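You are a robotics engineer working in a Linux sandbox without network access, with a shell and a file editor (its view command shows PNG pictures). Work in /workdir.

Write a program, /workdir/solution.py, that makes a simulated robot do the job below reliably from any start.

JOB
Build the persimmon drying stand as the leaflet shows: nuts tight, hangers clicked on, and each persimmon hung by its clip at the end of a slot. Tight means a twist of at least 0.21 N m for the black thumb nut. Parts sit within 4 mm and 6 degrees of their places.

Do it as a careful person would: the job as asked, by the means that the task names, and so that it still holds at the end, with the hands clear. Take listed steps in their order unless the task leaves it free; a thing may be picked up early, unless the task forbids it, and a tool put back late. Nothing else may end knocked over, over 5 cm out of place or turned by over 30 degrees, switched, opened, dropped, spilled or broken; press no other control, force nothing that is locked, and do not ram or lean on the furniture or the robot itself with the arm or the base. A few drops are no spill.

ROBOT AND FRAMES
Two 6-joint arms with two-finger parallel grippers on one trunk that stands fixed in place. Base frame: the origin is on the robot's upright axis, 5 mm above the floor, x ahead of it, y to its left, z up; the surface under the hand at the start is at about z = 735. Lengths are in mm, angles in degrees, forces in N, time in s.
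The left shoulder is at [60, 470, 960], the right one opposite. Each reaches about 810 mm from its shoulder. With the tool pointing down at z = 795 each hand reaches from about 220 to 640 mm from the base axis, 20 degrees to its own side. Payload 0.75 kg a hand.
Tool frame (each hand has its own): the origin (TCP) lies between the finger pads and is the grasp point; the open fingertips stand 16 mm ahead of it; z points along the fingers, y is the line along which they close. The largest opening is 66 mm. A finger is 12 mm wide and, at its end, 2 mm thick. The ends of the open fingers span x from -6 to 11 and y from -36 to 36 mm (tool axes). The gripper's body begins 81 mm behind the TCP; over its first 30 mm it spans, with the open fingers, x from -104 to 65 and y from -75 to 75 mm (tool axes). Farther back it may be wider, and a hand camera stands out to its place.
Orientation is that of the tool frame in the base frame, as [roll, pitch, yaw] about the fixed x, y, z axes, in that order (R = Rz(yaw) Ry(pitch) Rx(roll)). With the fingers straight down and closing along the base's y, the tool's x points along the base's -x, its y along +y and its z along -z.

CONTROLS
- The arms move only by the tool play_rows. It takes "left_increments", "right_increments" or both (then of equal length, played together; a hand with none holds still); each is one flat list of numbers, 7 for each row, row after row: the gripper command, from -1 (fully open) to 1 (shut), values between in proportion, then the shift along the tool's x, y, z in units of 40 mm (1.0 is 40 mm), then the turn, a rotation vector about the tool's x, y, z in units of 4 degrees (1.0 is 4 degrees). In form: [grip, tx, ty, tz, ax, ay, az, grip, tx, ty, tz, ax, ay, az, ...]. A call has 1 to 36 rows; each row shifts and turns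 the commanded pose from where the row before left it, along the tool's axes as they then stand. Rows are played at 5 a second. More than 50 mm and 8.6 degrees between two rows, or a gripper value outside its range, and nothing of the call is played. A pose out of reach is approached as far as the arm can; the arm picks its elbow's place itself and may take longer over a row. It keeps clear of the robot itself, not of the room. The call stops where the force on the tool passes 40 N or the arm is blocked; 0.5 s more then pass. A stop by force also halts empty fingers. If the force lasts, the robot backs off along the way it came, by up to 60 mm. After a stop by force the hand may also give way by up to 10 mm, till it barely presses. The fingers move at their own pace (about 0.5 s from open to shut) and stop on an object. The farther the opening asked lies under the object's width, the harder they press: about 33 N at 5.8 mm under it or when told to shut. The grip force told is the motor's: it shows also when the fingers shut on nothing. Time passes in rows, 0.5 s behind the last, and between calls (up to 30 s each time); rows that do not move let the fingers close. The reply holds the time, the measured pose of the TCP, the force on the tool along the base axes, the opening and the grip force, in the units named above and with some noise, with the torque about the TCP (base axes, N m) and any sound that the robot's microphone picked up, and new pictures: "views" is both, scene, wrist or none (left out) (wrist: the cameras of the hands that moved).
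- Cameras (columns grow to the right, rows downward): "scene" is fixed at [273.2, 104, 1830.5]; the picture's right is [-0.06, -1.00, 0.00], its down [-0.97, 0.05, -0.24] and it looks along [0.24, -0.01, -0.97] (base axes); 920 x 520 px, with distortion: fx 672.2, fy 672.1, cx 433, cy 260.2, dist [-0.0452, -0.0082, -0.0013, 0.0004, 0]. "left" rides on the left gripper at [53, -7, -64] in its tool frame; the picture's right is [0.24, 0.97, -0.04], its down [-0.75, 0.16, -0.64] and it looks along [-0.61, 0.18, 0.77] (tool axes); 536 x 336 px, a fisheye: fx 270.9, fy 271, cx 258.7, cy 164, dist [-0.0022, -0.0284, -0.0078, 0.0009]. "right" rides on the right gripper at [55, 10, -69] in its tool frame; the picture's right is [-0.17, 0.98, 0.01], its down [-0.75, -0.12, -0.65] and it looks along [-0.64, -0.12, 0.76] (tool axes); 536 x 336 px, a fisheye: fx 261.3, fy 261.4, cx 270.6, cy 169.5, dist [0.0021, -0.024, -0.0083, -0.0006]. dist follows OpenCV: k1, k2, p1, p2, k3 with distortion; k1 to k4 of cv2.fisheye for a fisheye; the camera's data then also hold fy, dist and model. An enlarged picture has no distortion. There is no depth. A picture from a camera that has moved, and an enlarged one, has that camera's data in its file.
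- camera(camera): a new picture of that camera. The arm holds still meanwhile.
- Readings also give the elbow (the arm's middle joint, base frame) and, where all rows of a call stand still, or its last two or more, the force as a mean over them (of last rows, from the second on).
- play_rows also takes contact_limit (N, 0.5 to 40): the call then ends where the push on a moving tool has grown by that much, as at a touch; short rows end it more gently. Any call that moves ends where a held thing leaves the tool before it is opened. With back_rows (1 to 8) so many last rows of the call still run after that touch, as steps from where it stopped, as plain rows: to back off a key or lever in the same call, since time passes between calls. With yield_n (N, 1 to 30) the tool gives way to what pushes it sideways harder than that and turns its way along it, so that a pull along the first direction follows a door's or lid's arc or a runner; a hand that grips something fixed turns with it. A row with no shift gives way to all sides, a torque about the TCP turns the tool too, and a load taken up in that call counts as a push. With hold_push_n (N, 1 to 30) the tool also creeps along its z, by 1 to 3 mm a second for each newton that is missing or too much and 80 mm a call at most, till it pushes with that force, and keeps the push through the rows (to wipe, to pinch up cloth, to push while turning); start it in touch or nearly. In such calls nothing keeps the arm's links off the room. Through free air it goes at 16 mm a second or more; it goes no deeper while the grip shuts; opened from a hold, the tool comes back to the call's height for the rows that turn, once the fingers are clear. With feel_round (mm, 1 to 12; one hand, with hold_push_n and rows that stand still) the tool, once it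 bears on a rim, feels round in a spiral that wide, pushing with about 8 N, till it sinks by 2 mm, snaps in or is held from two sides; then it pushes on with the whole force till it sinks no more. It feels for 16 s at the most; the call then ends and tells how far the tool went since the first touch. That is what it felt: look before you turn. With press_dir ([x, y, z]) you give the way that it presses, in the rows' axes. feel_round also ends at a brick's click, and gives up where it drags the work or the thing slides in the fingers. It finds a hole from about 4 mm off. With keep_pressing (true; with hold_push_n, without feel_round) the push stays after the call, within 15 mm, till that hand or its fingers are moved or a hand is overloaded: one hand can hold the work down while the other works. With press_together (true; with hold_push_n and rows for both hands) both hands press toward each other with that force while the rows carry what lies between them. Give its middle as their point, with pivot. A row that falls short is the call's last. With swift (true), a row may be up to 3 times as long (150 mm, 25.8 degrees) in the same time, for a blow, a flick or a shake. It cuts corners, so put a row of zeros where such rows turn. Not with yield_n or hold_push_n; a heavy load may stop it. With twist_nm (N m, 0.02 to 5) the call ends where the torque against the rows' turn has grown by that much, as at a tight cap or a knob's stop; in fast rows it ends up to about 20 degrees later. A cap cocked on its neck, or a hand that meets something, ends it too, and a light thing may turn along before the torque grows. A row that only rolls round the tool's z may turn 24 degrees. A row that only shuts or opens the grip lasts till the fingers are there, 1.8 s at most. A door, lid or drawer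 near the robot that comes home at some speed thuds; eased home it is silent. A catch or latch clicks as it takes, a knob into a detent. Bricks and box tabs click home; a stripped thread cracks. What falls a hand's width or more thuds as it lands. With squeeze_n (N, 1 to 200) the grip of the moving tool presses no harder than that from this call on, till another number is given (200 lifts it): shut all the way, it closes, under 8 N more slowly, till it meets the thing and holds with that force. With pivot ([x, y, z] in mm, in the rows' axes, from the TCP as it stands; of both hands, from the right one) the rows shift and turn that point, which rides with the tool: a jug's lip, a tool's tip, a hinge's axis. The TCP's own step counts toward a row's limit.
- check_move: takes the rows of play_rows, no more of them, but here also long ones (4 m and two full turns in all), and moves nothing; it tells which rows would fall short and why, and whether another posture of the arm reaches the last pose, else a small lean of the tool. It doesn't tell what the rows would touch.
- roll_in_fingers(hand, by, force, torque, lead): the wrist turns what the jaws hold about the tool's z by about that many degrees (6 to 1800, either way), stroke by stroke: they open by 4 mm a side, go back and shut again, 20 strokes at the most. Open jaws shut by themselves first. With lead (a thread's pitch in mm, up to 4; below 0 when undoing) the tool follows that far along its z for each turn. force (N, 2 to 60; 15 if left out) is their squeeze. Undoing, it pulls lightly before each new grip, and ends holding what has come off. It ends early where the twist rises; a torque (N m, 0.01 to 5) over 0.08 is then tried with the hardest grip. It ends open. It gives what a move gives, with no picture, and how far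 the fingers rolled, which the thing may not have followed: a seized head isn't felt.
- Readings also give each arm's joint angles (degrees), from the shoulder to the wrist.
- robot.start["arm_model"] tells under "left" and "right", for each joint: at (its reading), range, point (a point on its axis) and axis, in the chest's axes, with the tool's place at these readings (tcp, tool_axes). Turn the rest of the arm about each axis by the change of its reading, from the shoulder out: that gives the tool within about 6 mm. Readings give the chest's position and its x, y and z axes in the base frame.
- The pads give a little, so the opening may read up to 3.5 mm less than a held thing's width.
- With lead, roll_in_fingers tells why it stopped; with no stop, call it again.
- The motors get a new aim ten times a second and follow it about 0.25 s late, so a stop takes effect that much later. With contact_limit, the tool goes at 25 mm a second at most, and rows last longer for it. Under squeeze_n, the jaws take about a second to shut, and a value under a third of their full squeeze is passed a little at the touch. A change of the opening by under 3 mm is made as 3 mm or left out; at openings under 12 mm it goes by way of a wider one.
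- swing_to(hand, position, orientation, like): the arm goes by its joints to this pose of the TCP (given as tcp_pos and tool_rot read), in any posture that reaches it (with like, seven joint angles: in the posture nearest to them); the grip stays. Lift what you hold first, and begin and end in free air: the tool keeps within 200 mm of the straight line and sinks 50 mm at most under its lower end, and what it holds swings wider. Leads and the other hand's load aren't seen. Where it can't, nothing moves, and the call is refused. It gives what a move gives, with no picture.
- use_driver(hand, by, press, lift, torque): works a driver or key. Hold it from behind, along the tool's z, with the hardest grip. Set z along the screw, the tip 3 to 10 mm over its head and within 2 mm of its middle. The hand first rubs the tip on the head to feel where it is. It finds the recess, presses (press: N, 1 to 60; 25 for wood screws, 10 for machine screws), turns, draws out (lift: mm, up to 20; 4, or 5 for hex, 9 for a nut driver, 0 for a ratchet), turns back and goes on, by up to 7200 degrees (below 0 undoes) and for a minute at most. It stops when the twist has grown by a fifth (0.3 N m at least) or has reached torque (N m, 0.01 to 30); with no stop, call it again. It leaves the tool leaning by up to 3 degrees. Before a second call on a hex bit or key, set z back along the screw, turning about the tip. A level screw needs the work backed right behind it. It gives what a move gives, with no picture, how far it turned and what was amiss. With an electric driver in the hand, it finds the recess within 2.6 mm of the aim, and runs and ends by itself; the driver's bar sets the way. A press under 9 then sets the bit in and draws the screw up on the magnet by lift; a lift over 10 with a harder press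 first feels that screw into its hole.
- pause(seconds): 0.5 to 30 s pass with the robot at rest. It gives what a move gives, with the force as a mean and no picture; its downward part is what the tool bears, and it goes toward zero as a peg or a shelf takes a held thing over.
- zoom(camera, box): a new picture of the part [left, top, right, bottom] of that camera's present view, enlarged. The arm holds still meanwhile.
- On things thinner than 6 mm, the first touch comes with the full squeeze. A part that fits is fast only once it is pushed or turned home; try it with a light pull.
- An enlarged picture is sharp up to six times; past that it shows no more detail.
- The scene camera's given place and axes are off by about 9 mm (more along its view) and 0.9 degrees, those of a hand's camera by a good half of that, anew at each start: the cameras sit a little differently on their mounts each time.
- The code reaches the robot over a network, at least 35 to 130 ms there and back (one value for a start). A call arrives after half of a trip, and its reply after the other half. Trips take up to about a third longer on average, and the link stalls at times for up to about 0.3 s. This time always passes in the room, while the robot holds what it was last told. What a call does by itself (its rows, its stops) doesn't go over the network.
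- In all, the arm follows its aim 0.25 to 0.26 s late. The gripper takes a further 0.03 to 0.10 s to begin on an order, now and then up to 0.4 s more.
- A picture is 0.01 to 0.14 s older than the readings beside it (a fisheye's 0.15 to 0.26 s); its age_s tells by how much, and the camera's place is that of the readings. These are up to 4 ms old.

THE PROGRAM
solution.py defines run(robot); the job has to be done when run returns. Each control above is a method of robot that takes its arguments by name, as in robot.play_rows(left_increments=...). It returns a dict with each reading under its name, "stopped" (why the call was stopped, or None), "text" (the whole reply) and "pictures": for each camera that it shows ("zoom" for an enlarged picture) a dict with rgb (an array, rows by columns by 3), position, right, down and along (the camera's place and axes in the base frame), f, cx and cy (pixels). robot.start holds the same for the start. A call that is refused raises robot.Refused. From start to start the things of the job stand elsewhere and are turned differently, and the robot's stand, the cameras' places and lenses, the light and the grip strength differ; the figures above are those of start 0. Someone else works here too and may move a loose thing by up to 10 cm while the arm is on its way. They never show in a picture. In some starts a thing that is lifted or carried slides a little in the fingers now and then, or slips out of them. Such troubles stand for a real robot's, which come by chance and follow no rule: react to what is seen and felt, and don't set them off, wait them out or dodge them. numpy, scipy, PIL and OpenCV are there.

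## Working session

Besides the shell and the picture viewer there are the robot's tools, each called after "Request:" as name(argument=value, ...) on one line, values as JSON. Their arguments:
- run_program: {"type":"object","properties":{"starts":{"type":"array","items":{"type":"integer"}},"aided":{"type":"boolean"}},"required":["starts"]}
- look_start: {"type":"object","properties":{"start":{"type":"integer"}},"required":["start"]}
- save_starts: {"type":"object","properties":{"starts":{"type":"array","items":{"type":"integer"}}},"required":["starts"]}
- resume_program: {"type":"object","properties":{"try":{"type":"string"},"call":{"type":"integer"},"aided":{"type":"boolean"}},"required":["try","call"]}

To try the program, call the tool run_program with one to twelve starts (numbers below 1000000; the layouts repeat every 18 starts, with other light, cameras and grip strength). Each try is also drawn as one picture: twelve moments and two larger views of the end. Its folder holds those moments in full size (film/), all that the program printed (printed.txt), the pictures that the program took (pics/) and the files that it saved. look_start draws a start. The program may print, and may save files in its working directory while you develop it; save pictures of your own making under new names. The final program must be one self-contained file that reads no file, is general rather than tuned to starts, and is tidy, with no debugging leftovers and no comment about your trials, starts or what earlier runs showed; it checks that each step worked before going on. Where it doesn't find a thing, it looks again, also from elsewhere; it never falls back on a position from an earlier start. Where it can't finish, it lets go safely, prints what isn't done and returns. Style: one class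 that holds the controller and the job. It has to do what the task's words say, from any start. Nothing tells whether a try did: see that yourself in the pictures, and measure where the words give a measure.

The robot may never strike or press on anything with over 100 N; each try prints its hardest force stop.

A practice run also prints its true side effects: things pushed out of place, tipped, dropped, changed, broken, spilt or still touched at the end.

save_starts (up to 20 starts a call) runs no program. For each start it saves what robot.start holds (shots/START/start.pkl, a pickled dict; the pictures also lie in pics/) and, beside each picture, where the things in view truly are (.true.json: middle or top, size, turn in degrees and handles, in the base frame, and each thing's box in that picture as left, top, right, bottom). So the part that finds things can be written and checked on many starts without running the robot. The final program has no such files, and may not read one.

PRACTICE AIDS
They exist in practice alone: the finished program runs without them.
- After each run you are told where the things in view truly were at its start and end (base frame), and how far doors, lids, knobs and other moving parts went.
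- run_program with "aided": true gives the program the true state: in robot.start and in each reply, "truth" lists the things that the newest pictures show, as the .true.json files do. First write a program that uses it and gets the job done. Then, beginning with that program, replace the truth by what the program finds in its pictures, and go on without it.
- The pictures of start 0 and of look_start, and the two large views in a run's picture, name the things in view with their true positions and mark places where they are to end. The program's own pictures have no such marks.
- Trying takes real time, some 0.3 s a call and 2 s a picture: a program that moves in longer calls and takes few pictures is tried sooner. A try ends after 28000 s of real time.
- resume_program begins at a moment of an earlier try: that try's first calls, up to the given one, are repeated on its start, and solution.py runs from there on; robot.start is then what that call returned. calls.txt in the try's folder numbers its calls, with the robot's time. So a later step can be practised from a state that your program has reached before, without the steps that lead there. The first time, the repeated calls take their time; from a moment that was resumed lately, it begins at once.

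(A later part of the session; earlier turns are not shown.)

```bash
cd /workdir && cat src/70_handling.py
```

```text
    # ---- handling parts

    def look(self, names, cameras, focus=None, margin=8.0):
        """Takes pictures of the first part, or of some points, and fits all the parts. Gives those that fit.

        Where the first one doesn't, the other cameras are asked too.
        """
        focus = self.point(names[0], SKINS[kind_of(names[0])]) if focus is None else focus
        pictures, seen = [], False
        for group in (cameras, [camera for camera in (*SIDE, 'scene') if camera not in cameras]):
            if group and not seen:
                pictures += [picture for camera in group for picture in self.snap(camera, focus, margin)]
                seen = bool(self.follow(names[0], pictures))
        return names[:seen] + [name for name in names[1:] if self.follow(name, pictures)]

    def watch(self, hand, points, berth=45.0, slant=75.0):
        """Takes a hand to where its camera sees some points between its open fingers, at about that slant, if it can."""
        points = np.atleast_2d(points)
        target, eye = points.mean(0), self.local[hand + ' camera'][:3, 3]
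        obstacles, hull, options = [BACKDROP, *self.obstacles((), hand)], hull_of(66), []
        for skew, lean, reach in product(range(-150, 151, 15), (-30, -15, 0, 15, 25, 35), (200, 240, 280, 330, 400)):
            R = tool_axes(heading_of(target - SHOULDER[hand]) + skew, lean)
            T = pose(target - R @ (eye - reach * unit(eye)), R)
            cost = strain(self.angles(hand, T)) + abs(lean + 40 - slant) / 25 + (skew / 150)**4 + self.dislike(T)
            options.append((cost + abs(reach - 1.3 * np.ptp(points, axis=0).max()) / 200, len(options), T))
        best, chosen = np.inf, None
        for cost, _, T in sorted(options):
            if cost < best and self.room(obstacles, carry(T, hull), berth) >= berth:
                camera = carry(T, eye)
                hits = cast([(solids, shifted(S, -camera)) for solids, S in obstacles], unit(points - camera))[0]
                cost += 10 * np.mean(hits < np.linalg.norm(points - camera, axis=1) - 20)
                if cost < best:
                    best, chosen = cost, T
        if chosen is not None:
            self.set_jaws(hand, 66)
            self.travel(hand, self.angles(hand, chosen))
        return chosen is not None

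    def effort(self, hand, tools, shift):
        """How awkward it is for a hand to take poses, to back out of them and to shift them; endless where it can't."""
        lean, bank = np.degrees(np.arccos(np.clip(-tools[..., 2, 2], -1, 1))), np.abs(tools[..., 2, 1])
        lowest = (tools[..., 2, :3] @ HAND_CORNERS.T).min(-1) + tools[..., 2, 3]
        fair = (lean < 73) & (bank < 0.6) & (lowest > self.where('table')[2, 3] + 0.6)
        total = np.where(fair, (lean / 55)**2 + 12 * bank**2 + self.dislike(tools), np.inf)
        for before, after in ((pose(), pose()), (pose(), BACK_OFF), (pose(shift), pose())):
            fair = np.isfinite(total)
            total[fair] += strain(self.angles(hand, before @ tools[fair] @ after))
        return total

    def ways(self, kind):
        return grips(kind, round(self.scale, 2))

    def crowding(self, obstacles, T, width):
        """How narrowly a hand that opens round a part clears other things on its way to a pose; endless if it doesn't."""
        fingers = self.room(obstacles, carry(T, hull_of(min(width + self.gape, 66))[len(PALM_SKIN):]))
        palm = self.room(obstacles, carry(T, PALM_WAKE)) if fingers > 0.5 else 0
        return np.inf if palm < 0.4 * self.gape else 3 / (fingers + 1) + 8 * ramp(palm, 28, 0)**2

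    def dislike(self, tools):
        """After setbacks some orientations of the tool count for less, so that a step is tried in other ways."""
        return 0.4 * min(self.setbacks, 3) * (3 - (tools[..., :3, :3] * self.whim).sum((-2, -1)))

    def plan(self, name, goals, entry, handicaps=None):
        """The best hand, grip, width and last tool pose that take a part to a goal by way of a shift from it, or None.

        Goals with handicaps are stopovers to choose from; a goal without is final and needs a proper grip.
        """
        kind, obstacles, options = kind_of(name), self.obstacles([name]), []
        holder = self.parent[name] if self.parent[name] in SIDE else None
        if holder:
            tools, widths, costs = inverse(self.local[name])[None], [self.opening(holder)], np.zeros(1)
        else:
            tools, widths, costs = self.ways(kind)
        if handicaps is None:
            costs, handicaps = np.where([self.is_proper(kind, tool) for tool in tools], costs, np.inf), np.zeros(1)
        starts, goals = self.where(name) @ tools, np.reshape(goals, (-1, 1, 4, 4)) @ twins(kind)
        for hand in [holder] if holder else SIDE:
            first = costs if holder else costs + 0.3 * self.effort(hand, starts, LIFT)
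            for j in () if holder else np.flatnonzero(np.isfinite(first)):
                first[j] += self.crowding(obstacles, starts[j], widths[j])
            choices = np.flatnonzero(np.isfinite(handicaps)), np.arange(goals.shape[1]), np.flatnonzero(np.isfinite(first))
            sizes = [len(choice) for choice in choices]
            if min(sizes):
                sample = self.random.choice(np.prod(sizes), min(np.prod(sizes), 100000), replace=False)
                i, twin, j = (choice[index] for choice, index in zip(choices, np.unravel_index(sample, sizes)))
                ends = goals[i, twin] @ tools[j]
                roll = self.angles(hand, ends)[:, 5] - self.angles(hand, starts)[j, 5]
                total = first[j] + 0.7 * self.effort(hand, ends, entry) + handicaps[i]
                total += (roll / (150 if kind == 'persimmon' else 300))**4
                options += [(total[k], hand, j[k], ends[k]) for k in np.flatnonzero(np.isfinite(total))]
        best, chosen = np.inf, None
        for total, hand, j, end in sorted(options, key=lambda option: option[0])[:2000]:
            if total > best - 0.8:
                break
            total += self.crowding(obstacles, end, widths[j])
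            if total < best:
                best, chosen = total, (hand, tools[j], widths[j], end)
        return chosen

    def is_proper(self, kind, grip):
        """A nut has to lie on the axis of the wrist that turns it; hangers go by their knobs, persimmons by their clips."""
        (x, y, z), lean = carry(grip, PAD * UP) / self.scale, 180 - tilt_of(grip)
        return {'nut': lean < 3.5 and np.hypot(x, y) < 2.2 and 5.5 < z < 14,
                'hanger': lean < 47 and z > PLATE_TOP,
                'persimmon': z > HEAD_LOW}.get(kind, True)

    def grasp(self, name, hand, grip, width):
        """Closes a hand on a part."""
        self.park(OTHER[hand])
        self.set_jaws(hand, width + max(self.gape, 8))
        self.travel(hand, self.angles(hand, self.where(name) @ grip @ BACK_OFF))
        self.doubt(name, 1.5 * ON_TABLE)
        if not self.look([name], [hand, 'scene'] if name == 'beam' else [hand]):
            self.forget(name)
            raise RuntimeError(f'the {name} is not where it was')
        T = self.where(name) @ grip
        if gap(self.where(hand), T @ BACK_OFF)[0] > 8:
            self.glide(hand, T @ BACK_OFF)
        if self.gape < GAPE:
            self.glide(hand, T @ pose(-24 * UP))
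            self.creep(hand, T @ pose(-5 * UP), [PAD], -T[:3, 2], 1.5)
        else:
            self.glide(hand, T @ pose(-5 * UP))
        self.settle(hand, T)
        self.set_jaws(hand, 0, (CLIP_SQUEEZE if width < 30 else FRUIT_SQUEEZE) if kind_of(name) == 'persimmon' else 200)
        if not -5 < self.opening(hand) - width < 3:
            self.let_go(hand, width)
            self.forget(name)
            raise RuntimeError(f'the fingers did not close on the {name}')
        held = inverse(self.where(hand)) @ self.where(name)
        held[1, 3] -= (held @ grip)[1, 3]
        self.put(name, hand, held, 1.0)
        self.fumbles, self.gape = 0, GAPE

    def check_load(self, hand, *others):
        """Sees how the part sits in the hand, and where other parts in the same view are."""
        name = self.load(hand)
        self.doubt(name, IN_HAND)
        if self.opening(hand) < 6 or name not in self.look([name, *others], [hand]):
            raise RuntimeError(f'the {name} has slipped')

    def find_load(self, hand):
        """Looks for a part that may have swung far round or slid far down in the fingers. Tells if it was found."""
        name, pad, rated = self.load(hand), carry(self.where(hand), PAD), []
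        around = pad + 70 * np.vstack([np.eye(3), -np.eye(3)])
        self.watch(OTHER[hand], pad - 15 * UP, 90.0)
        pictures = [picture for camera in (*SIDE, 'scene') for picture in self.snap(camera, around)]
        memory = self.remember()
        slips = [pose(PAD, turn(angle * Y)) @ pose(-PAD) for angle in sorted(range(-100, 101, 20), key=abs)]
        for slip in slips + [pose(-fall * self.where(hand)[2, :3]) for fall in (12, 24, 36, 48)]:
            self.put(name, hand, slip @ self.local[name], 1.0)
            self.doubt(name, SLIP)
            rated.append((self.fit([name], pictures), -len(rated), self.remember()))
            self.recall(memory)
        self.recall(max(rated)[-1])
        return max(rated)[0] > 0

    def let_go(self, hand, width):
        self.set_jaws(hand, width + GAPE)
        self.glide(hand, self.where(hand) @ BACK_OFF)

    def release(self, hand, parent, *others):
        """Leaves the held part where it is, as a piece of its parent, and sees that it stays there."""
        name = self.load(hand)
        self.put(name, parent, inverse(self.where(parent)) @ self.where(name), 1.8)
        self.way_out[hand] = 60 * UP
        self.let_go(hand, self.opening(hand))
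        self.doubt('sole', ON_TABLE)
        if name not in self.look([name, *others], [*SIDE, 'scene']):
            self.forget(name)
            raise RuntimeError(f'the {name} has not stayed where it was put')

    def nearest(self, name, goal):
        """Of the poses at a goal that look alike, the one nearest to a part's own."""
        off = yaw_of(inverse(goal) @ self.where(name))
        return goal @ flat_pose(0, 0, 0, off - wrap(off, PERIOD[kind_of(name)]))

    def tool_for(self, hand, goal):
        """The pose of the hand that puts its part at a goal."""
        name = self.load(hand)
        return self.nearest(name, goal) @ inverse(self.local[name])

    def carry_over(self, name, plan, entry):
        """Picks a part up and takes it to the way into its goal, unless it shifts in the fingers. Tells if it got there."""
        hand, grip, width, end = plan
        if self.load(hand) != name:
            self.grasp(name, hand, grip, width)
            self.glide(hand, shifted(self.where(hand), LIFT), 8.0)
            self.check_load(hand)
            if np.greater(gap(self.local[name] @ grip @ pose(PAD), pose(PAD)), (6, 8)).any():
                return False
        self.park(OTHER[hand])
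        self.travel(hand, np.clip(self.angles(hand, shifted(end @ inverse(self.local[name] @ grip), entry)), *STOPS))
        return True

    def set_down(self, name, choices, parent='table'):
        """Moves a part to the best of some places, given in batches with handicaps. One that is held awry may drop a little."""
        places, handicaps = map(np.concatenate, zip(*choices))
        for _ in range(PATIENCE):
            falls = (0, 3, 12) if self.parent[name] in SIDE else (0,)
            plan = next(filter(None, (self.plan(name, shifted(places, fall * UP), LIFT, handicaps) for fall in falls)), None)
            if not plan:
                break
            if self.carry_over(name, plan, LIFT):
                hand, grip, _, end = plan
                self.check_load(hand)
                T = self.tool_for(hand, end @ inverse(grip))
                if gap(T, end)[1] < 10:
                    self.glide(hand, shifted(T, 6.5 * UP))
                    self.settle(hand, shifted(T, 0.5 * UP), tolerance=1.3)
                    self.release(hand, parent)
                    return
        if self.parent[name] not in SIDE:
            self.forget(name)
        self.gape = max(self.gape - 6, 4)
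        raise RuntimeError(f'the {name} cannot be moved')

    def lay_on_sole(self, name, point):
        self.set_down(name, [([self.seat('sole', *point)], [0])], 'sole')

    def others(self, name):
        """Points all over the other parts."""
        return np.vstack([self.point(other, SKINS[kind_of(other)]) for other in self.known() if other != name])

    def spots(self, name, roll=0, reserved=()):
        """Free places on the table for a part that is rolled by that much, and handicaps for crowded and far ones."""
        kind, draws = kind_of(name), self.random.uniform((260, -505, 0, 0), (625, 505, 0, 360), (4000, 4))
        places = self.where('table') @ np.array([flat_pose(*draw) for draw in draws]) @ self.resting(kind, roll)
        rim = self.scale * some_of(SKINS[kind], 80) @ places[:, :2, :3].transpose(0, 2, 1) + places[:, None, :2, 3]
        room = KDTree(np.vstack([self.others(name), *reserved, FENCE])[:, :2]).query(rim, distance_upper_bound=80)[0].min(1)
        way = np.linalg.norm(places[:, :2, 3] - self.where(name)[:2, 3], axis=1)
        free = np.flatnonzero(room > 16)[:700]
        return places[free], (60 / (room + 1) + way / 200 + roll / 15)[free]

    def bring_nearer(self, name, goal, entry, tried):
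        """Takes a part to the next stopover on its easiest way to a goal, from grip to grip and from hand to hand."""
        kind, others = kind_of(name), KDTree(self.others(name))
        rolls = [roll for roll in RESTS[kind] if roll < tilt_of(self.where(name)) + 50] or RESTS[kind]
        places, handicaps = map(np.concatenate, zip(*(self.spots(name, roll, tried) for roll in rolls)))
        tools, widths, costs = self.ways(kind)
        ends, obstacles = goal @ twins(kind)[:, None] @ tools, self.obstacles([name])
        last = np.array([self.effort(hand, ends, entry) for hand in SIDE])
        holding = np.where([self.is_proper(kind, tool) for tool in tools], last.min(1), np.inf)
        for i, j in np.argwhere(np.isfinite(holding)):
            holding[i, j] += self.crowding(obstacles, ends[last[i, :, j].argmin(), j], widths[j])
        touching = np.array([[self.effort(hand, place @ tools, LIFT) for hand in SIDE] for place in places])
        for place, efforts in zip(places, touching):
            fair = np.isfinite(efforts).any(0)
            palms = carry(place, tools[fair, :3] @ (0, 0, -110, 1))
            efforts[:, fair] += 20 * ramp(others.query(palms, distance_upper_bound=105)[0], 105, 65)
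        for _ in range(4):
            onward = handicaps + STOPOVER + (touching + costs + holding).min((1, 2))
            holding = np.minimum(holding, (touching + onward[:, None, None]).min(0))
        self.set_down(name, [(places, onward)])

    def make_room(self, name):
        """Sets aside a small part that lies so near to this one that it may keep the fingers off."""
        points = self.point(name, SKINS[kind_of(name)])
        for other in (*self.known('hanger'), *self.known('persimmon'), *self.known('nut')):
            if other != name and self.parent[other] == 'table' and distance(self.bodies([other]), points) < 15:
                self.set_down(other, [self.spots(other)])
                return

    def within_reach(self, kind, goal, entry, spoken_for=()):
        """A loose part of a kind, and the plan that takes it to a goal. One that is held or has fallen comes first."""
        tried = []
        while len(tried) < 7:
            loose = [name for name in self.known(kind) if name not in (*self.fitted.values(), *spoken_for)]
            loose.sort(key=lambda name: (self.parent[name] not in SIDE, gap(self.where(name), goal)[0]))
            loose = [name for name in loose if self.parent[name] in SIDE or tilt_of(self.where(name)) > 15][:1] or loose
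            if not loose:
                raise RuntimeError(f'no {kind} is to be seen')
            for name in loose:
                if plan := self.plan(name, goal, entry):
                    return name, plan
            if self.setbacks % 3 == 2 and self.parent[loose[0]] not in SIDE:
                self.make_room(loose[0])
            tried.append(self.point(loose[0], SKINS[kind]))
            self.bring_nearer(loose[0], goal, entry, tried)
        raise RuntimeError(f'no {kind} can be brought to its place')

    def fetch(self, step, entry):
        """Brings a loose part to the place of a step, shifted by entry. Gives the part and the hand that holds it."""
        for _ in range(PATIENCE):
            name, plan = self.within_reach(step[0], self.place(*step), entry)
            if self.carry_over(name, plan, entry):
                return name, plan[0]
        raise RuntimeError(f'the {name} keeps shifting in the fingers')
```

```bash
cd /workdir && cat src/80_job.py src/85_steps.py src/90_run.py
```

```text
    # ---- the steps of the job

    def seat(self, name, x=0.0, y=0.0, z=0.0, yaw=0.0):
        """The pose at a point of a part's nominal shape."""
        return self.where(name) @ flat_pose(*self.scale * np.array([x, y, z]), yaw)

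    def place(self, kind, index=0, end=0):
        """Where the leaflet wants the part of a step."""
        if kind == 'post':
            return self.seat('sole', index * SPAN, 0, SOLE_TOP)
        if kind == 'beam':
            right, left = (self.point(self.fitted['post', side], STUD_TOP * UP) for side in (-1, 1))
            return flat_pose(*(left + right) / 2 - self.scale * STUD * UP, heading_of(left - right))
        if kind == 'nut':
            return self.seat(self.fitted['post', index], z=POST_TOP + BEAM_TOP)
        if kind == 'hanger':
            return self.seat('beam', index * PITCH, 0, NOTCH_FLOOR - PLATE_LOW, 90)
        return self.seat(self.fitted['hanger', index], end * (SLOT_END + STEM), 0, PLATE_TOP - PERCH)

    def confirm(self, step, name):
        """Counts a step as done if its part is seen to sit in its place."""
        key = pose(KEYS[step[0]][0])
        shift, angle = gap(self.where(name) @ key, self.nearest(name, self.place(*step)) @ key)
        angle = tilt_of(self.where(name)) if step[0] == 'persimmon' else angle
        if shift > 2.8 or angle > 5:
            raise RuntimeError(f'the {name} is {shift:.1f} mm and {angle:.0f} degrees off its place')
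        self.fitted[step] = name

    def face(self, name, yaw):
        """Of the two ways round that look alike, takes a part to lie the one nearer to this yaw."""
        if abs(wrap(yaw_of(self.where(name)) - yaw)) > 90:
            self.put(name, self.parent[name], self.local[name] @ flat_pose(0, 0, 0, 180), 0.5 * ON_TABLE + 0.1)

    def towing_way(self):
        """Poses of the sole on its way to where both arms reach it, clear of the block that holds the posts."""
        start, block, ways = self.where('sole'), self.bodies(self.known('block')), []
        for y, bend in product((0, 15, 30), (1, 1.5, 2.2)):
            end = self.where('table') @ flat_pose(HOME[0], y, 0, 90)
            shares = [(1 - (1 - t)**bend, t**bend) for t in np.linspace(0, 1, 40)]
            way = [shifted(blend(start, end, a), (b - a) * (end[1, 3] - start[1, 3]) * Y) for a, b in shares]
            ways.append((min(distance(block, carry(self.sized(T), SKINS['sole']), 20) for T in way[2:]), -len(ways), way))
        return max(ways)[2]

    def towing_poses(self, hand, way):
        """Poses of a hand whose shut fingers stay in the socket on its side while the sole goes a way."""
        options, hull = [], hull_of(0)
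        for roll, skew, extra in product(range(-90, 91, 30), range(-45, 46, 15), (-6, 0, 8, 16)):
            poses = []
            for T in way:
                mouth = carry(self.sized(T), (SIDE[hand] * SPAN, 0, SOLE_TOP))
                out = mouth - SHOULDER[hand]
                lean = np.interp(np.linalg.norm(out[:2]), (520, 670, 760), (extra, 31 + extra, 60))
                axes = tool_axes(heading_of(out) + skew, lean) @ turn(roll * UP)
                poses.append(pose(mouth, axes) @ pose((-2.5, 0, 12 * np.cos(RAD * lean) - TIP)))
            room = min(distance(self.bodies(['sole']), carry(poses[0], PALM_SKIN)) - 5,
                       *(self.room(self.obstacles(['sole']), carry(poses[0], hull - back * UP)) for back in (0, 35, 75)),
                       *(self.room(self.obstacles(['sole', 'beam']), carry(T, hull)) for T in poses[4::4]))
            cost = strain(self.angles(hand, np.array(poses))).max() + abs(roll) / 90 + abs(skew) / 40 + extra / 8
            cost += 3 * ramp(180 - tilt_of(poses[0]), 38, 52) + max(12 - room, 0)**2 / 25 + 0.5 * self.dislike(poses[0])
            options.append((cost, len(options), np.array(poses)))
        return min(options)[2]

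    def clear_way(self, way):
        """Sets aside what lies in the sole's way. The beam rides on the sole, aslant between the sockets."""
        left, right = (np.linalg.norm(self.point('sole', (side * SPAN, 0, 0)) - SHOULDER[hand]) for hand, side in SIDE.items())
        side = 1 if left < right else -1
        berth = (20 * side, 40, SOLE_TOP, 40 * side)
        swept = [carry(self.sized(T), np.vstack([SKINS['sole'], carry(flat_pose(*berth), SKINS['beam'])])) for T in way]
        course = KDTree(np.vstack(swept[2:])[:, :2])
        for name in self.known()[::-1]:
            room = course.query(self.point(name, some_of(SKINS[kind_of(name)], 200))[:, :2], distance_upper_bound=14)[0].min()
            if self.parent[name] != 'table' or kind_of(name) in ('sole', 'block', 'post') or room > 14:
                continue
            if name == 'beam':
                self.lay_on_sole(name, berth)
            else:
                self.set_down(name, [self.spots(name, 0, swept)])

    def haul(self, poses):
        """Leads both hands through poses against the sole's drag, pressing a hand down that rises, as long as they stay in."""
        paths = {hand: self.lead(hand, self.angles(hand, poses[hand]))[1:] for hand in SIDE}
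        pulls = {hand: DRAG * unit(np.gradient(poses[hand][:, :3, 3] * (X + Y), axis=0)) for hand in SIDE}
        press = {hand: 2 + 7 * ramp(tilt_of(poses[hand][0]), 165, 145) for hand in SIDE}
        top = self.point('sole', SOLE_TOP * UP)[2]
        for rows in np.split(np.arange(len(paths['left'])), range(1, len(paths['left']), 3)):
            self.play({hand: [path[i] + give(hand, path[i], pulls[hand][i] - press[hand] * UP) for i in rows]
                       for hand, path in paths.items()})
            for hand in SIDE:
                press[hand] = np.clip(press[hand] - 0.6 * (self.miss(hand, poses[hand][rows[-1]], PAD)[2] + 1), 0, 16)
                if carry(self.where(hand), FINGERTIP)[2] > top:
                    return

    def tow(self):
        """Draws the sole toward the robot with a hand in each socket."""
        self.clear_way(self.towing_way())
        for hand in SIDE:
            self.set_jaws(hand, 0)
            self.travel(hand, self.angles(hand, self.towing_poses(hand, self.towing_way())[0] @ pose(-75 * UP)))
        self.doubt('sole', 1.5 * ON_TABLE)
        if len(self.look(['sole', 'beam'], [*SIDE, 'scene'])) < 2:
            raise RuntimeError('the sole or the beam is not where it was')
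        way = self.towing_way()
        poses = {hand: self.towing_poses(hand, way) for hand in SIDE}
        for hand in SIDE:
            self.glide(hand, poses[hand][0] @ pose(-16 * UP))
            self.settle(hand, poses[hand][0] @ pose(-14 * UP), tolerance=1.5)
            self.glide(hand, poses[hand][0], 6.0)
        self.haul(poses)
        left, right = (carry(self.where(hand), FINGERTIP) for hand in SIDE)
        self.put('sole', 'table', flat_pose(*(left + right)[:2] / 2, 0, heading_of(left - right)), [8, 6, 0.2, 0.1, 0.1, 3])
        self.play({hand: [self.joints[hand]] * 2 for hand in SIDE})
        for hand in SIDE:
            self.glide(hand, shifted(self.where(hand), 70 * UP))
        if self.parent['beam'] == 'sole':
            slide = BEAM_SLIDE * (way[0] - self.where('sole'))[:3, 3]
            self.put('beam', 'sole', inverse(self.where('sole')) @ shifted(self.where('beam'), slide), [6, 9, 0.3, 0.1, 0.1, 3])
        if len(self.look(['sole', 'beam'], [*SIDE, 'scene'])) < 2 or np.less(gap(self.where('sole'), way[0]), (10, 4)).all():
            raise RuntimeError('the sole or the beam did not follow the fingers')

    def lay_out(self):
        """A nut has to be turned from straight above, which an arm can only do near by: brings sole and nuts there."""
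        self.face('sole', 90)
        for _ in range(PATIENCE):
            if np.less(gap(self.where('sole'), self.towing_way()[-1]), (30, 6)).all():
                break
            self.tow()
        posts = [(SHAPES['post'], self.sized(self.place('post', side))) for side in (-1, 1)]
        if distance(posts, self.point('beam', SKINS['beam'])) < 7:
            self.lay_on_sole('beam', (0, 60, SOLE_TOP))
        nuts = []
        for side in (-1, 1):
            goal = self.seat('sole', side * SPAN, 0, STAND_TOP)
            nuts.append(self.within_reach('nut', goal, 30 * UP, nuts)[0])
        self.fitted['sole',] = 'sole'

    def line_up(self, hand, step, height, *others):
        """Brings the held part to a height over its place by sight of it and of others, of which the last has to be seen.

        Gives the hand's pose with the part in place.
        """
        name, keys = self.load(hand), KEYS[step[0]]
        self.doubt('sole', ON_TABLE)
        self.check_load(hand, *others)
        self.glide(hand, shifted(self.tool_for(hand, self.place(*step)), (height + 7) * UP))
        self.doubt(name, 0.3 * IN_HAND)
        seen = [part for key in keys
                for part in self.look([name, *others], [hand, OTHER[hand]], self.point(name, key) - np.outer((0, 20), UP), 25)]
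        if others[-1] not in seen:
            raise RuntimeError(f'the place for the {name} is not to be seen')
        T = self.tool_for(hand, self.place(*step))
        self.creep(hand, shifted(T, height * UP), carry(self.sized(self.local[name]), keys))
        return T

    def set_post(self, side):
        step, depth = ('post', side), self.scale * TENON
        name, hand = self.fetch(step, (depth + 20) * UP)
        self.watch(OTHER[hand], carry(self.place(*step), list(product((-11, 11), (-11, 11), [0]))), 60.0, slant=60.0)
        if self.push(hand, self.line_up(hand, step, depth + 1.5, 'sole'), 21, wiggle=2.5, least=12) > 3:
            raise RuntimeError(f'the {name} does not go into its socket')
        self.release(hand, 'sole', 'sole')
        self.confirm(step, name)

    def mount_beam(self):
        step, depth, posts = ('beam',), self.scale * STUD, self.known('post')
        name, hand = self.fetch(step, (depth + 22) * UP)
        self.watch(OTHER[hand], self.point(self.fitted['post', -SIDE[hand]], STUD_TOP * UP))
        if self.push(hand, self.line_up(hand, step, depth + 1.5, *posts, 'sole'), 18, wiggle=2.0, least=9) > 3:
            raise RuntimeError('the beam does not go over the studs')
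        self.release(hand, 'sole', 'sole', *posts)
        self.face(name, 90)
        self.confirm(step, name)

    def nut_height(self, side, name):
        """Looks how far a nut stands over the beam."""
        post = self.fitted['post', side]
        self.doubt(name, [0.2, 0.2, 1, 0.3, 0.3, 3])
        self.doubt('sole', ON_TABLE)
        if name not in self.look([name, post, 'beam'], SIDE, self.point(name, (0, 0, 0)), 30):
            raise RuntimeError(f'the {name} is not on its stud')
        return (inverse(self.seat('beam', z=BEAM_TOP)) @ self.where(name))[2, 3]

    def start_nut(self, side):
        step, depth, post = ('nut', side), self.scale * (STUD - BEAM_TOP), self.fitted['post', side]
        name, hand = self.fetch(step, (depth + 20) * UP)
        self.roll(hand, -36 * ((self.joints[hand][5] + STROKE / 2) // 36))
        self.watch(OTHER[hand], self.point(post, STUD_TOP * UP), 85.0)
        T = self.line_up(hand, step, depth + 1.5, post, 'beam')
        if not self.is_proper('nut', inverse(self.local[name])):
            raise RuntimeError(f'the {name} is askew in the fingers')
        self.push(hand, shifted(T, (depth - 3) * UP), 3)
        press = give(hand, self.joints[hand], -4 * UP)
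        self.play({hand: [self.aim[hand] + press]})
        before = self.nut_height(side, name)
        self.roll(hand, STROKE / 2 - self.joints[hand][5], 8.0)
        self.play({hand: [self.aim[hand] - 1.5 * press]})
        with suppress(RuntimeError):
            if before - self.nut_height(side, name) > 0.4:
                self.put(name, post, inverse(self.where(post)) @ self.where(name), 0.5)
                self.fitted[step] = name
                return
        self.roll(hand, -STROKE - 4, 8.0)
        raise RuntimeError(f'the {name} was not seen to catch the thread, and has been turned back')

    def tighten_nut(self, side):
        name, hand = self.fitted['nut', side], 'left' if side > 0 else 'right'
        tools = [tool for tool, _, cost in zip(*self.ways('nut')) if not cost and self.is_proper('nut', tool)]
        for _ in range(12):
            self.set_jaws(hand, 45)
            T = min((self.where(name) @ tool for tool in tools), key=lambda T: (self.angles(hand, T)[5] + 166) % 360)
            grip = inverse(self.where(name)) @ T
            if gap(self.where(hand), T)[0] > 10:
                self.travel(hand, self.angles(hand, T @ BACK_OFF))
                self.watch(OTHER[hand], self.point(name, (0, 0, 0)), 85.0)
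                self.glide(hand, T)
            self.roll(hand, self.angles(hand, T)[5] - self.joints[hand][5], 23.0)
            self.roll(hand, 0)
            free = 360 / LEAD * (self.nut_height(side, name) - 1.5)
            self.settle(hand, self.where(name) @ grip, [(0, -15, PAD[2]), (0, 15, PAD[2])], 0.9)
            self.set_jaws(hand, 0)
            held = inverse(self.where(hand)) @ self.where(name)
            twist = self.roll(hand, np.clip(free, 0, STROKE / 2 - self.joints[hand][5]))
            while twist < TIGHT and self.joints[hand][5] < STROKE / 2 - 8:
                twist = self.roll(hand, np.clip((TIGHT + 0.05 - twist) / 0.03, 2, 12))
                if twist > TIGHT:
                    twist = np.mean([twist] + [self.roll(hand, 0) for _ in range(3)])
            self.local[name] = self.local[name] @ flat_pose(0, 0, 0, yaw_of(inverse(self.where(name)) @ self.where(hand) @ held))
            if twist >= TIGHT:
                self.let_go(hand, self.opening(hand))
                if self.nut_height(side, name) > 1.5:
                    raise RuntimeError(f'the {name} has jammed')
                self.fitted['twist', side] = name
                return
        raise RuntimeError(f'the {name} does not get tight')

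    def click_hanger(self, notch):
        step, depth = ('hanger', notch), self.scale * (PLATE_LOW + BEAM_TOP - NOTCH_FLOOR)
        name, hand = self.fetch(step, (depth + 20) * UP)
        self.watch(OTHER[hand], carry(self.place(*step), PLATE_LOW * UP))
        self.push(hand, self.line_up(hand, step, depth, 'beam'), 27, wiggle=3.5, least=27, deepest=6)
        if not self.clicked:
            raise RuntimeError(f'the {name} has not clicked')
        self.release(hand, 'beam', 'beam')
        self.face(name, 0)
        self.confirm(step, name)

    def hang_persimmon(self, notch, end):
        step, hanger = ('persimmon', notch, end), self.fitted['hanger', notch]
        out = end * self.where(hanger)[:3, 0]
        entry = self.scale * (68 * out + 28 * UP)
        name, (hand, grip, width, _) = self.within_reach('persimmon', self.place(*step), entry)
        if self.load(hand) != name and gap(self.where(name), self.place(*step))[0] < 25:
            self.grasp(name, hand, grip, width)
            stations = [(-1.8, -0.3)]
        else:
            name, hand = self.fetch(step, entry)
            stations = [(40, 3.2), (24, 3.2), (6, 2.2), (-0.8, -0.3)]
        self.way_out[hand] = 45 * out
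        self.watch(OTHER[hand], self.point(hanger, [(end * x, 0, PLATE_TOP) for x in (SLOT_END, HANGER_END)]), 90.0)
        for way, height in stations:
            self.doubt('sole', 0.5 * ON_TABLE)
            self.doubt(name, IN_HAND)
            focus = np.vstack([self.point(name, SKINS['persimmon']), self.point(hanger, (0, 0, PLATE_TOP))])
            if len(self.look([name, hanger], SIDE, focus, 15)) < 2 and way > 30:
                raise RuntimeError(f'the {name} or its slot is not to be seen')
            T = shifted(self.tool_for(hand, self.place(*step)), way * out + height * UP)
            if way > 30:
                self.glide(hand, T)
            else:
                self.creep(hand, T, carry(self.sized(self.local[name]), KEYS['persimmon']), out, 1.5)
        self.release(hand, hanger, hanger)
        self.confirm(step, name)

    def inspect(self):
        """Looks at each persimmon once more; one that has left its place counts as not hung."""
        for step in (step for step in STEPS if step[0] == 'persimmon'):
            name, hand = self.fitted[step], 'left' if step[1] >= 0 else 'right'
            self.park(OTHER[hand])
            self.watch(hand, self.point(name, [(0, 0, 25), (0, 0, HEAD_TOP)]), 90.0)
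            self.doubt('sole', ON_TABLE)
            self.doubt(name, [2, 0.3, 0.3, 1, 1, 1])
            del self.fitted[step]
            if name not in self.look([name, self.parent[name]], [hand, 'scene'], margin=25):
                self.forget(name)
                raise RuntimeError(f'the {name} no longer hangs in its slot')
            self.confirm(step, name)
        self.fitted['inspection',] = None

    def withdraw(self, hand):
        """Takes a hand out of the work, with the loose part that it may hold."""
        self.anchor(hand)
        name, gripping = self.load(hand), self.jaws[hand] > 0.99 and self.opening(hand) > 6
        if name and not gripping:
            self.forget(name)
        if gripping and not name:
            self.set_jaws(hand, self.opening(hand) + GAPE)
        way, self.way_out[hand] = self.way_out[hand], 60 * UP
        if self.where(hand)[2, 3] < TABLE_HEIGHT + 230:
            self.glide(hand, shifted(self.where(hand), way if self.load(hand) else 60 * UP), 8.0)

    def put_aside(self, name):
        self.set_down(name, [self.spots(name, roll) for roll in {0, *RESTS[kind_of(name)]}])

    def recover(self):
        """Gets the hands clear and the parts known again. A part that a hand cannot get right is set down."""
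        self.fumbles += 1
        for hand in SIDE:
            self.withdraw(hand)
        for hand in SIDE:
            if self.load(hand) and (not self.find_load(hand) or self.fumbles > 3):
                self.put_aside(self.load(hand))
        self.refresh()

    def attempt(self, action, *arguments):
        """Tells if an action went through, and prints why if it didn't."""
        try:
            action(*arguments)
        except (RuntimeError, LookupError, ValueError, cv2.error, self.robot.Refused) as trouble:
            print(f'{action.__name__}: {trouble}')
            return False
        return True

    def pending(self):
        return [step for step in STEPS if step not in self.fitted]

    def build(self):
        """Takes the steps in their order, and leaves the hands empty and clear."""
        actions = dict(survey=self.survey, sole=self.lay_out, post=self.set_post, beam=self.mount_beam,
                       nut=self.start_nut, twist=self.tighten_nut, hanger=self.click_hanger,
                       persimmon=self.hang_persimmon, inspection=self.inspect)
        failures = []
        while self.pending() and failures.count(step := self.pending()[0]) < PATIENCE:
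            self.setbacks, self.whim = failures.count(step), tool_axes(self.random.uniform(0, 360), self.random.uniform(-40, 40))
            if not self.attempt(actions[step[0]], *step[1:]):
                failures.append(step)
                while not self.attempt(self.recover) and failures.count(step) < PATIENCE:
                    failures.append(step)
        for hand in SIDE:
            if self.load(hand):
                self.attempt(self.put_aside, self.load(hand))
            self.attempt(self.park, hand)
        for step in self.pending():
            print('Not done:', *step)


def run(robot):
    StandBuilder(robot).build()
```

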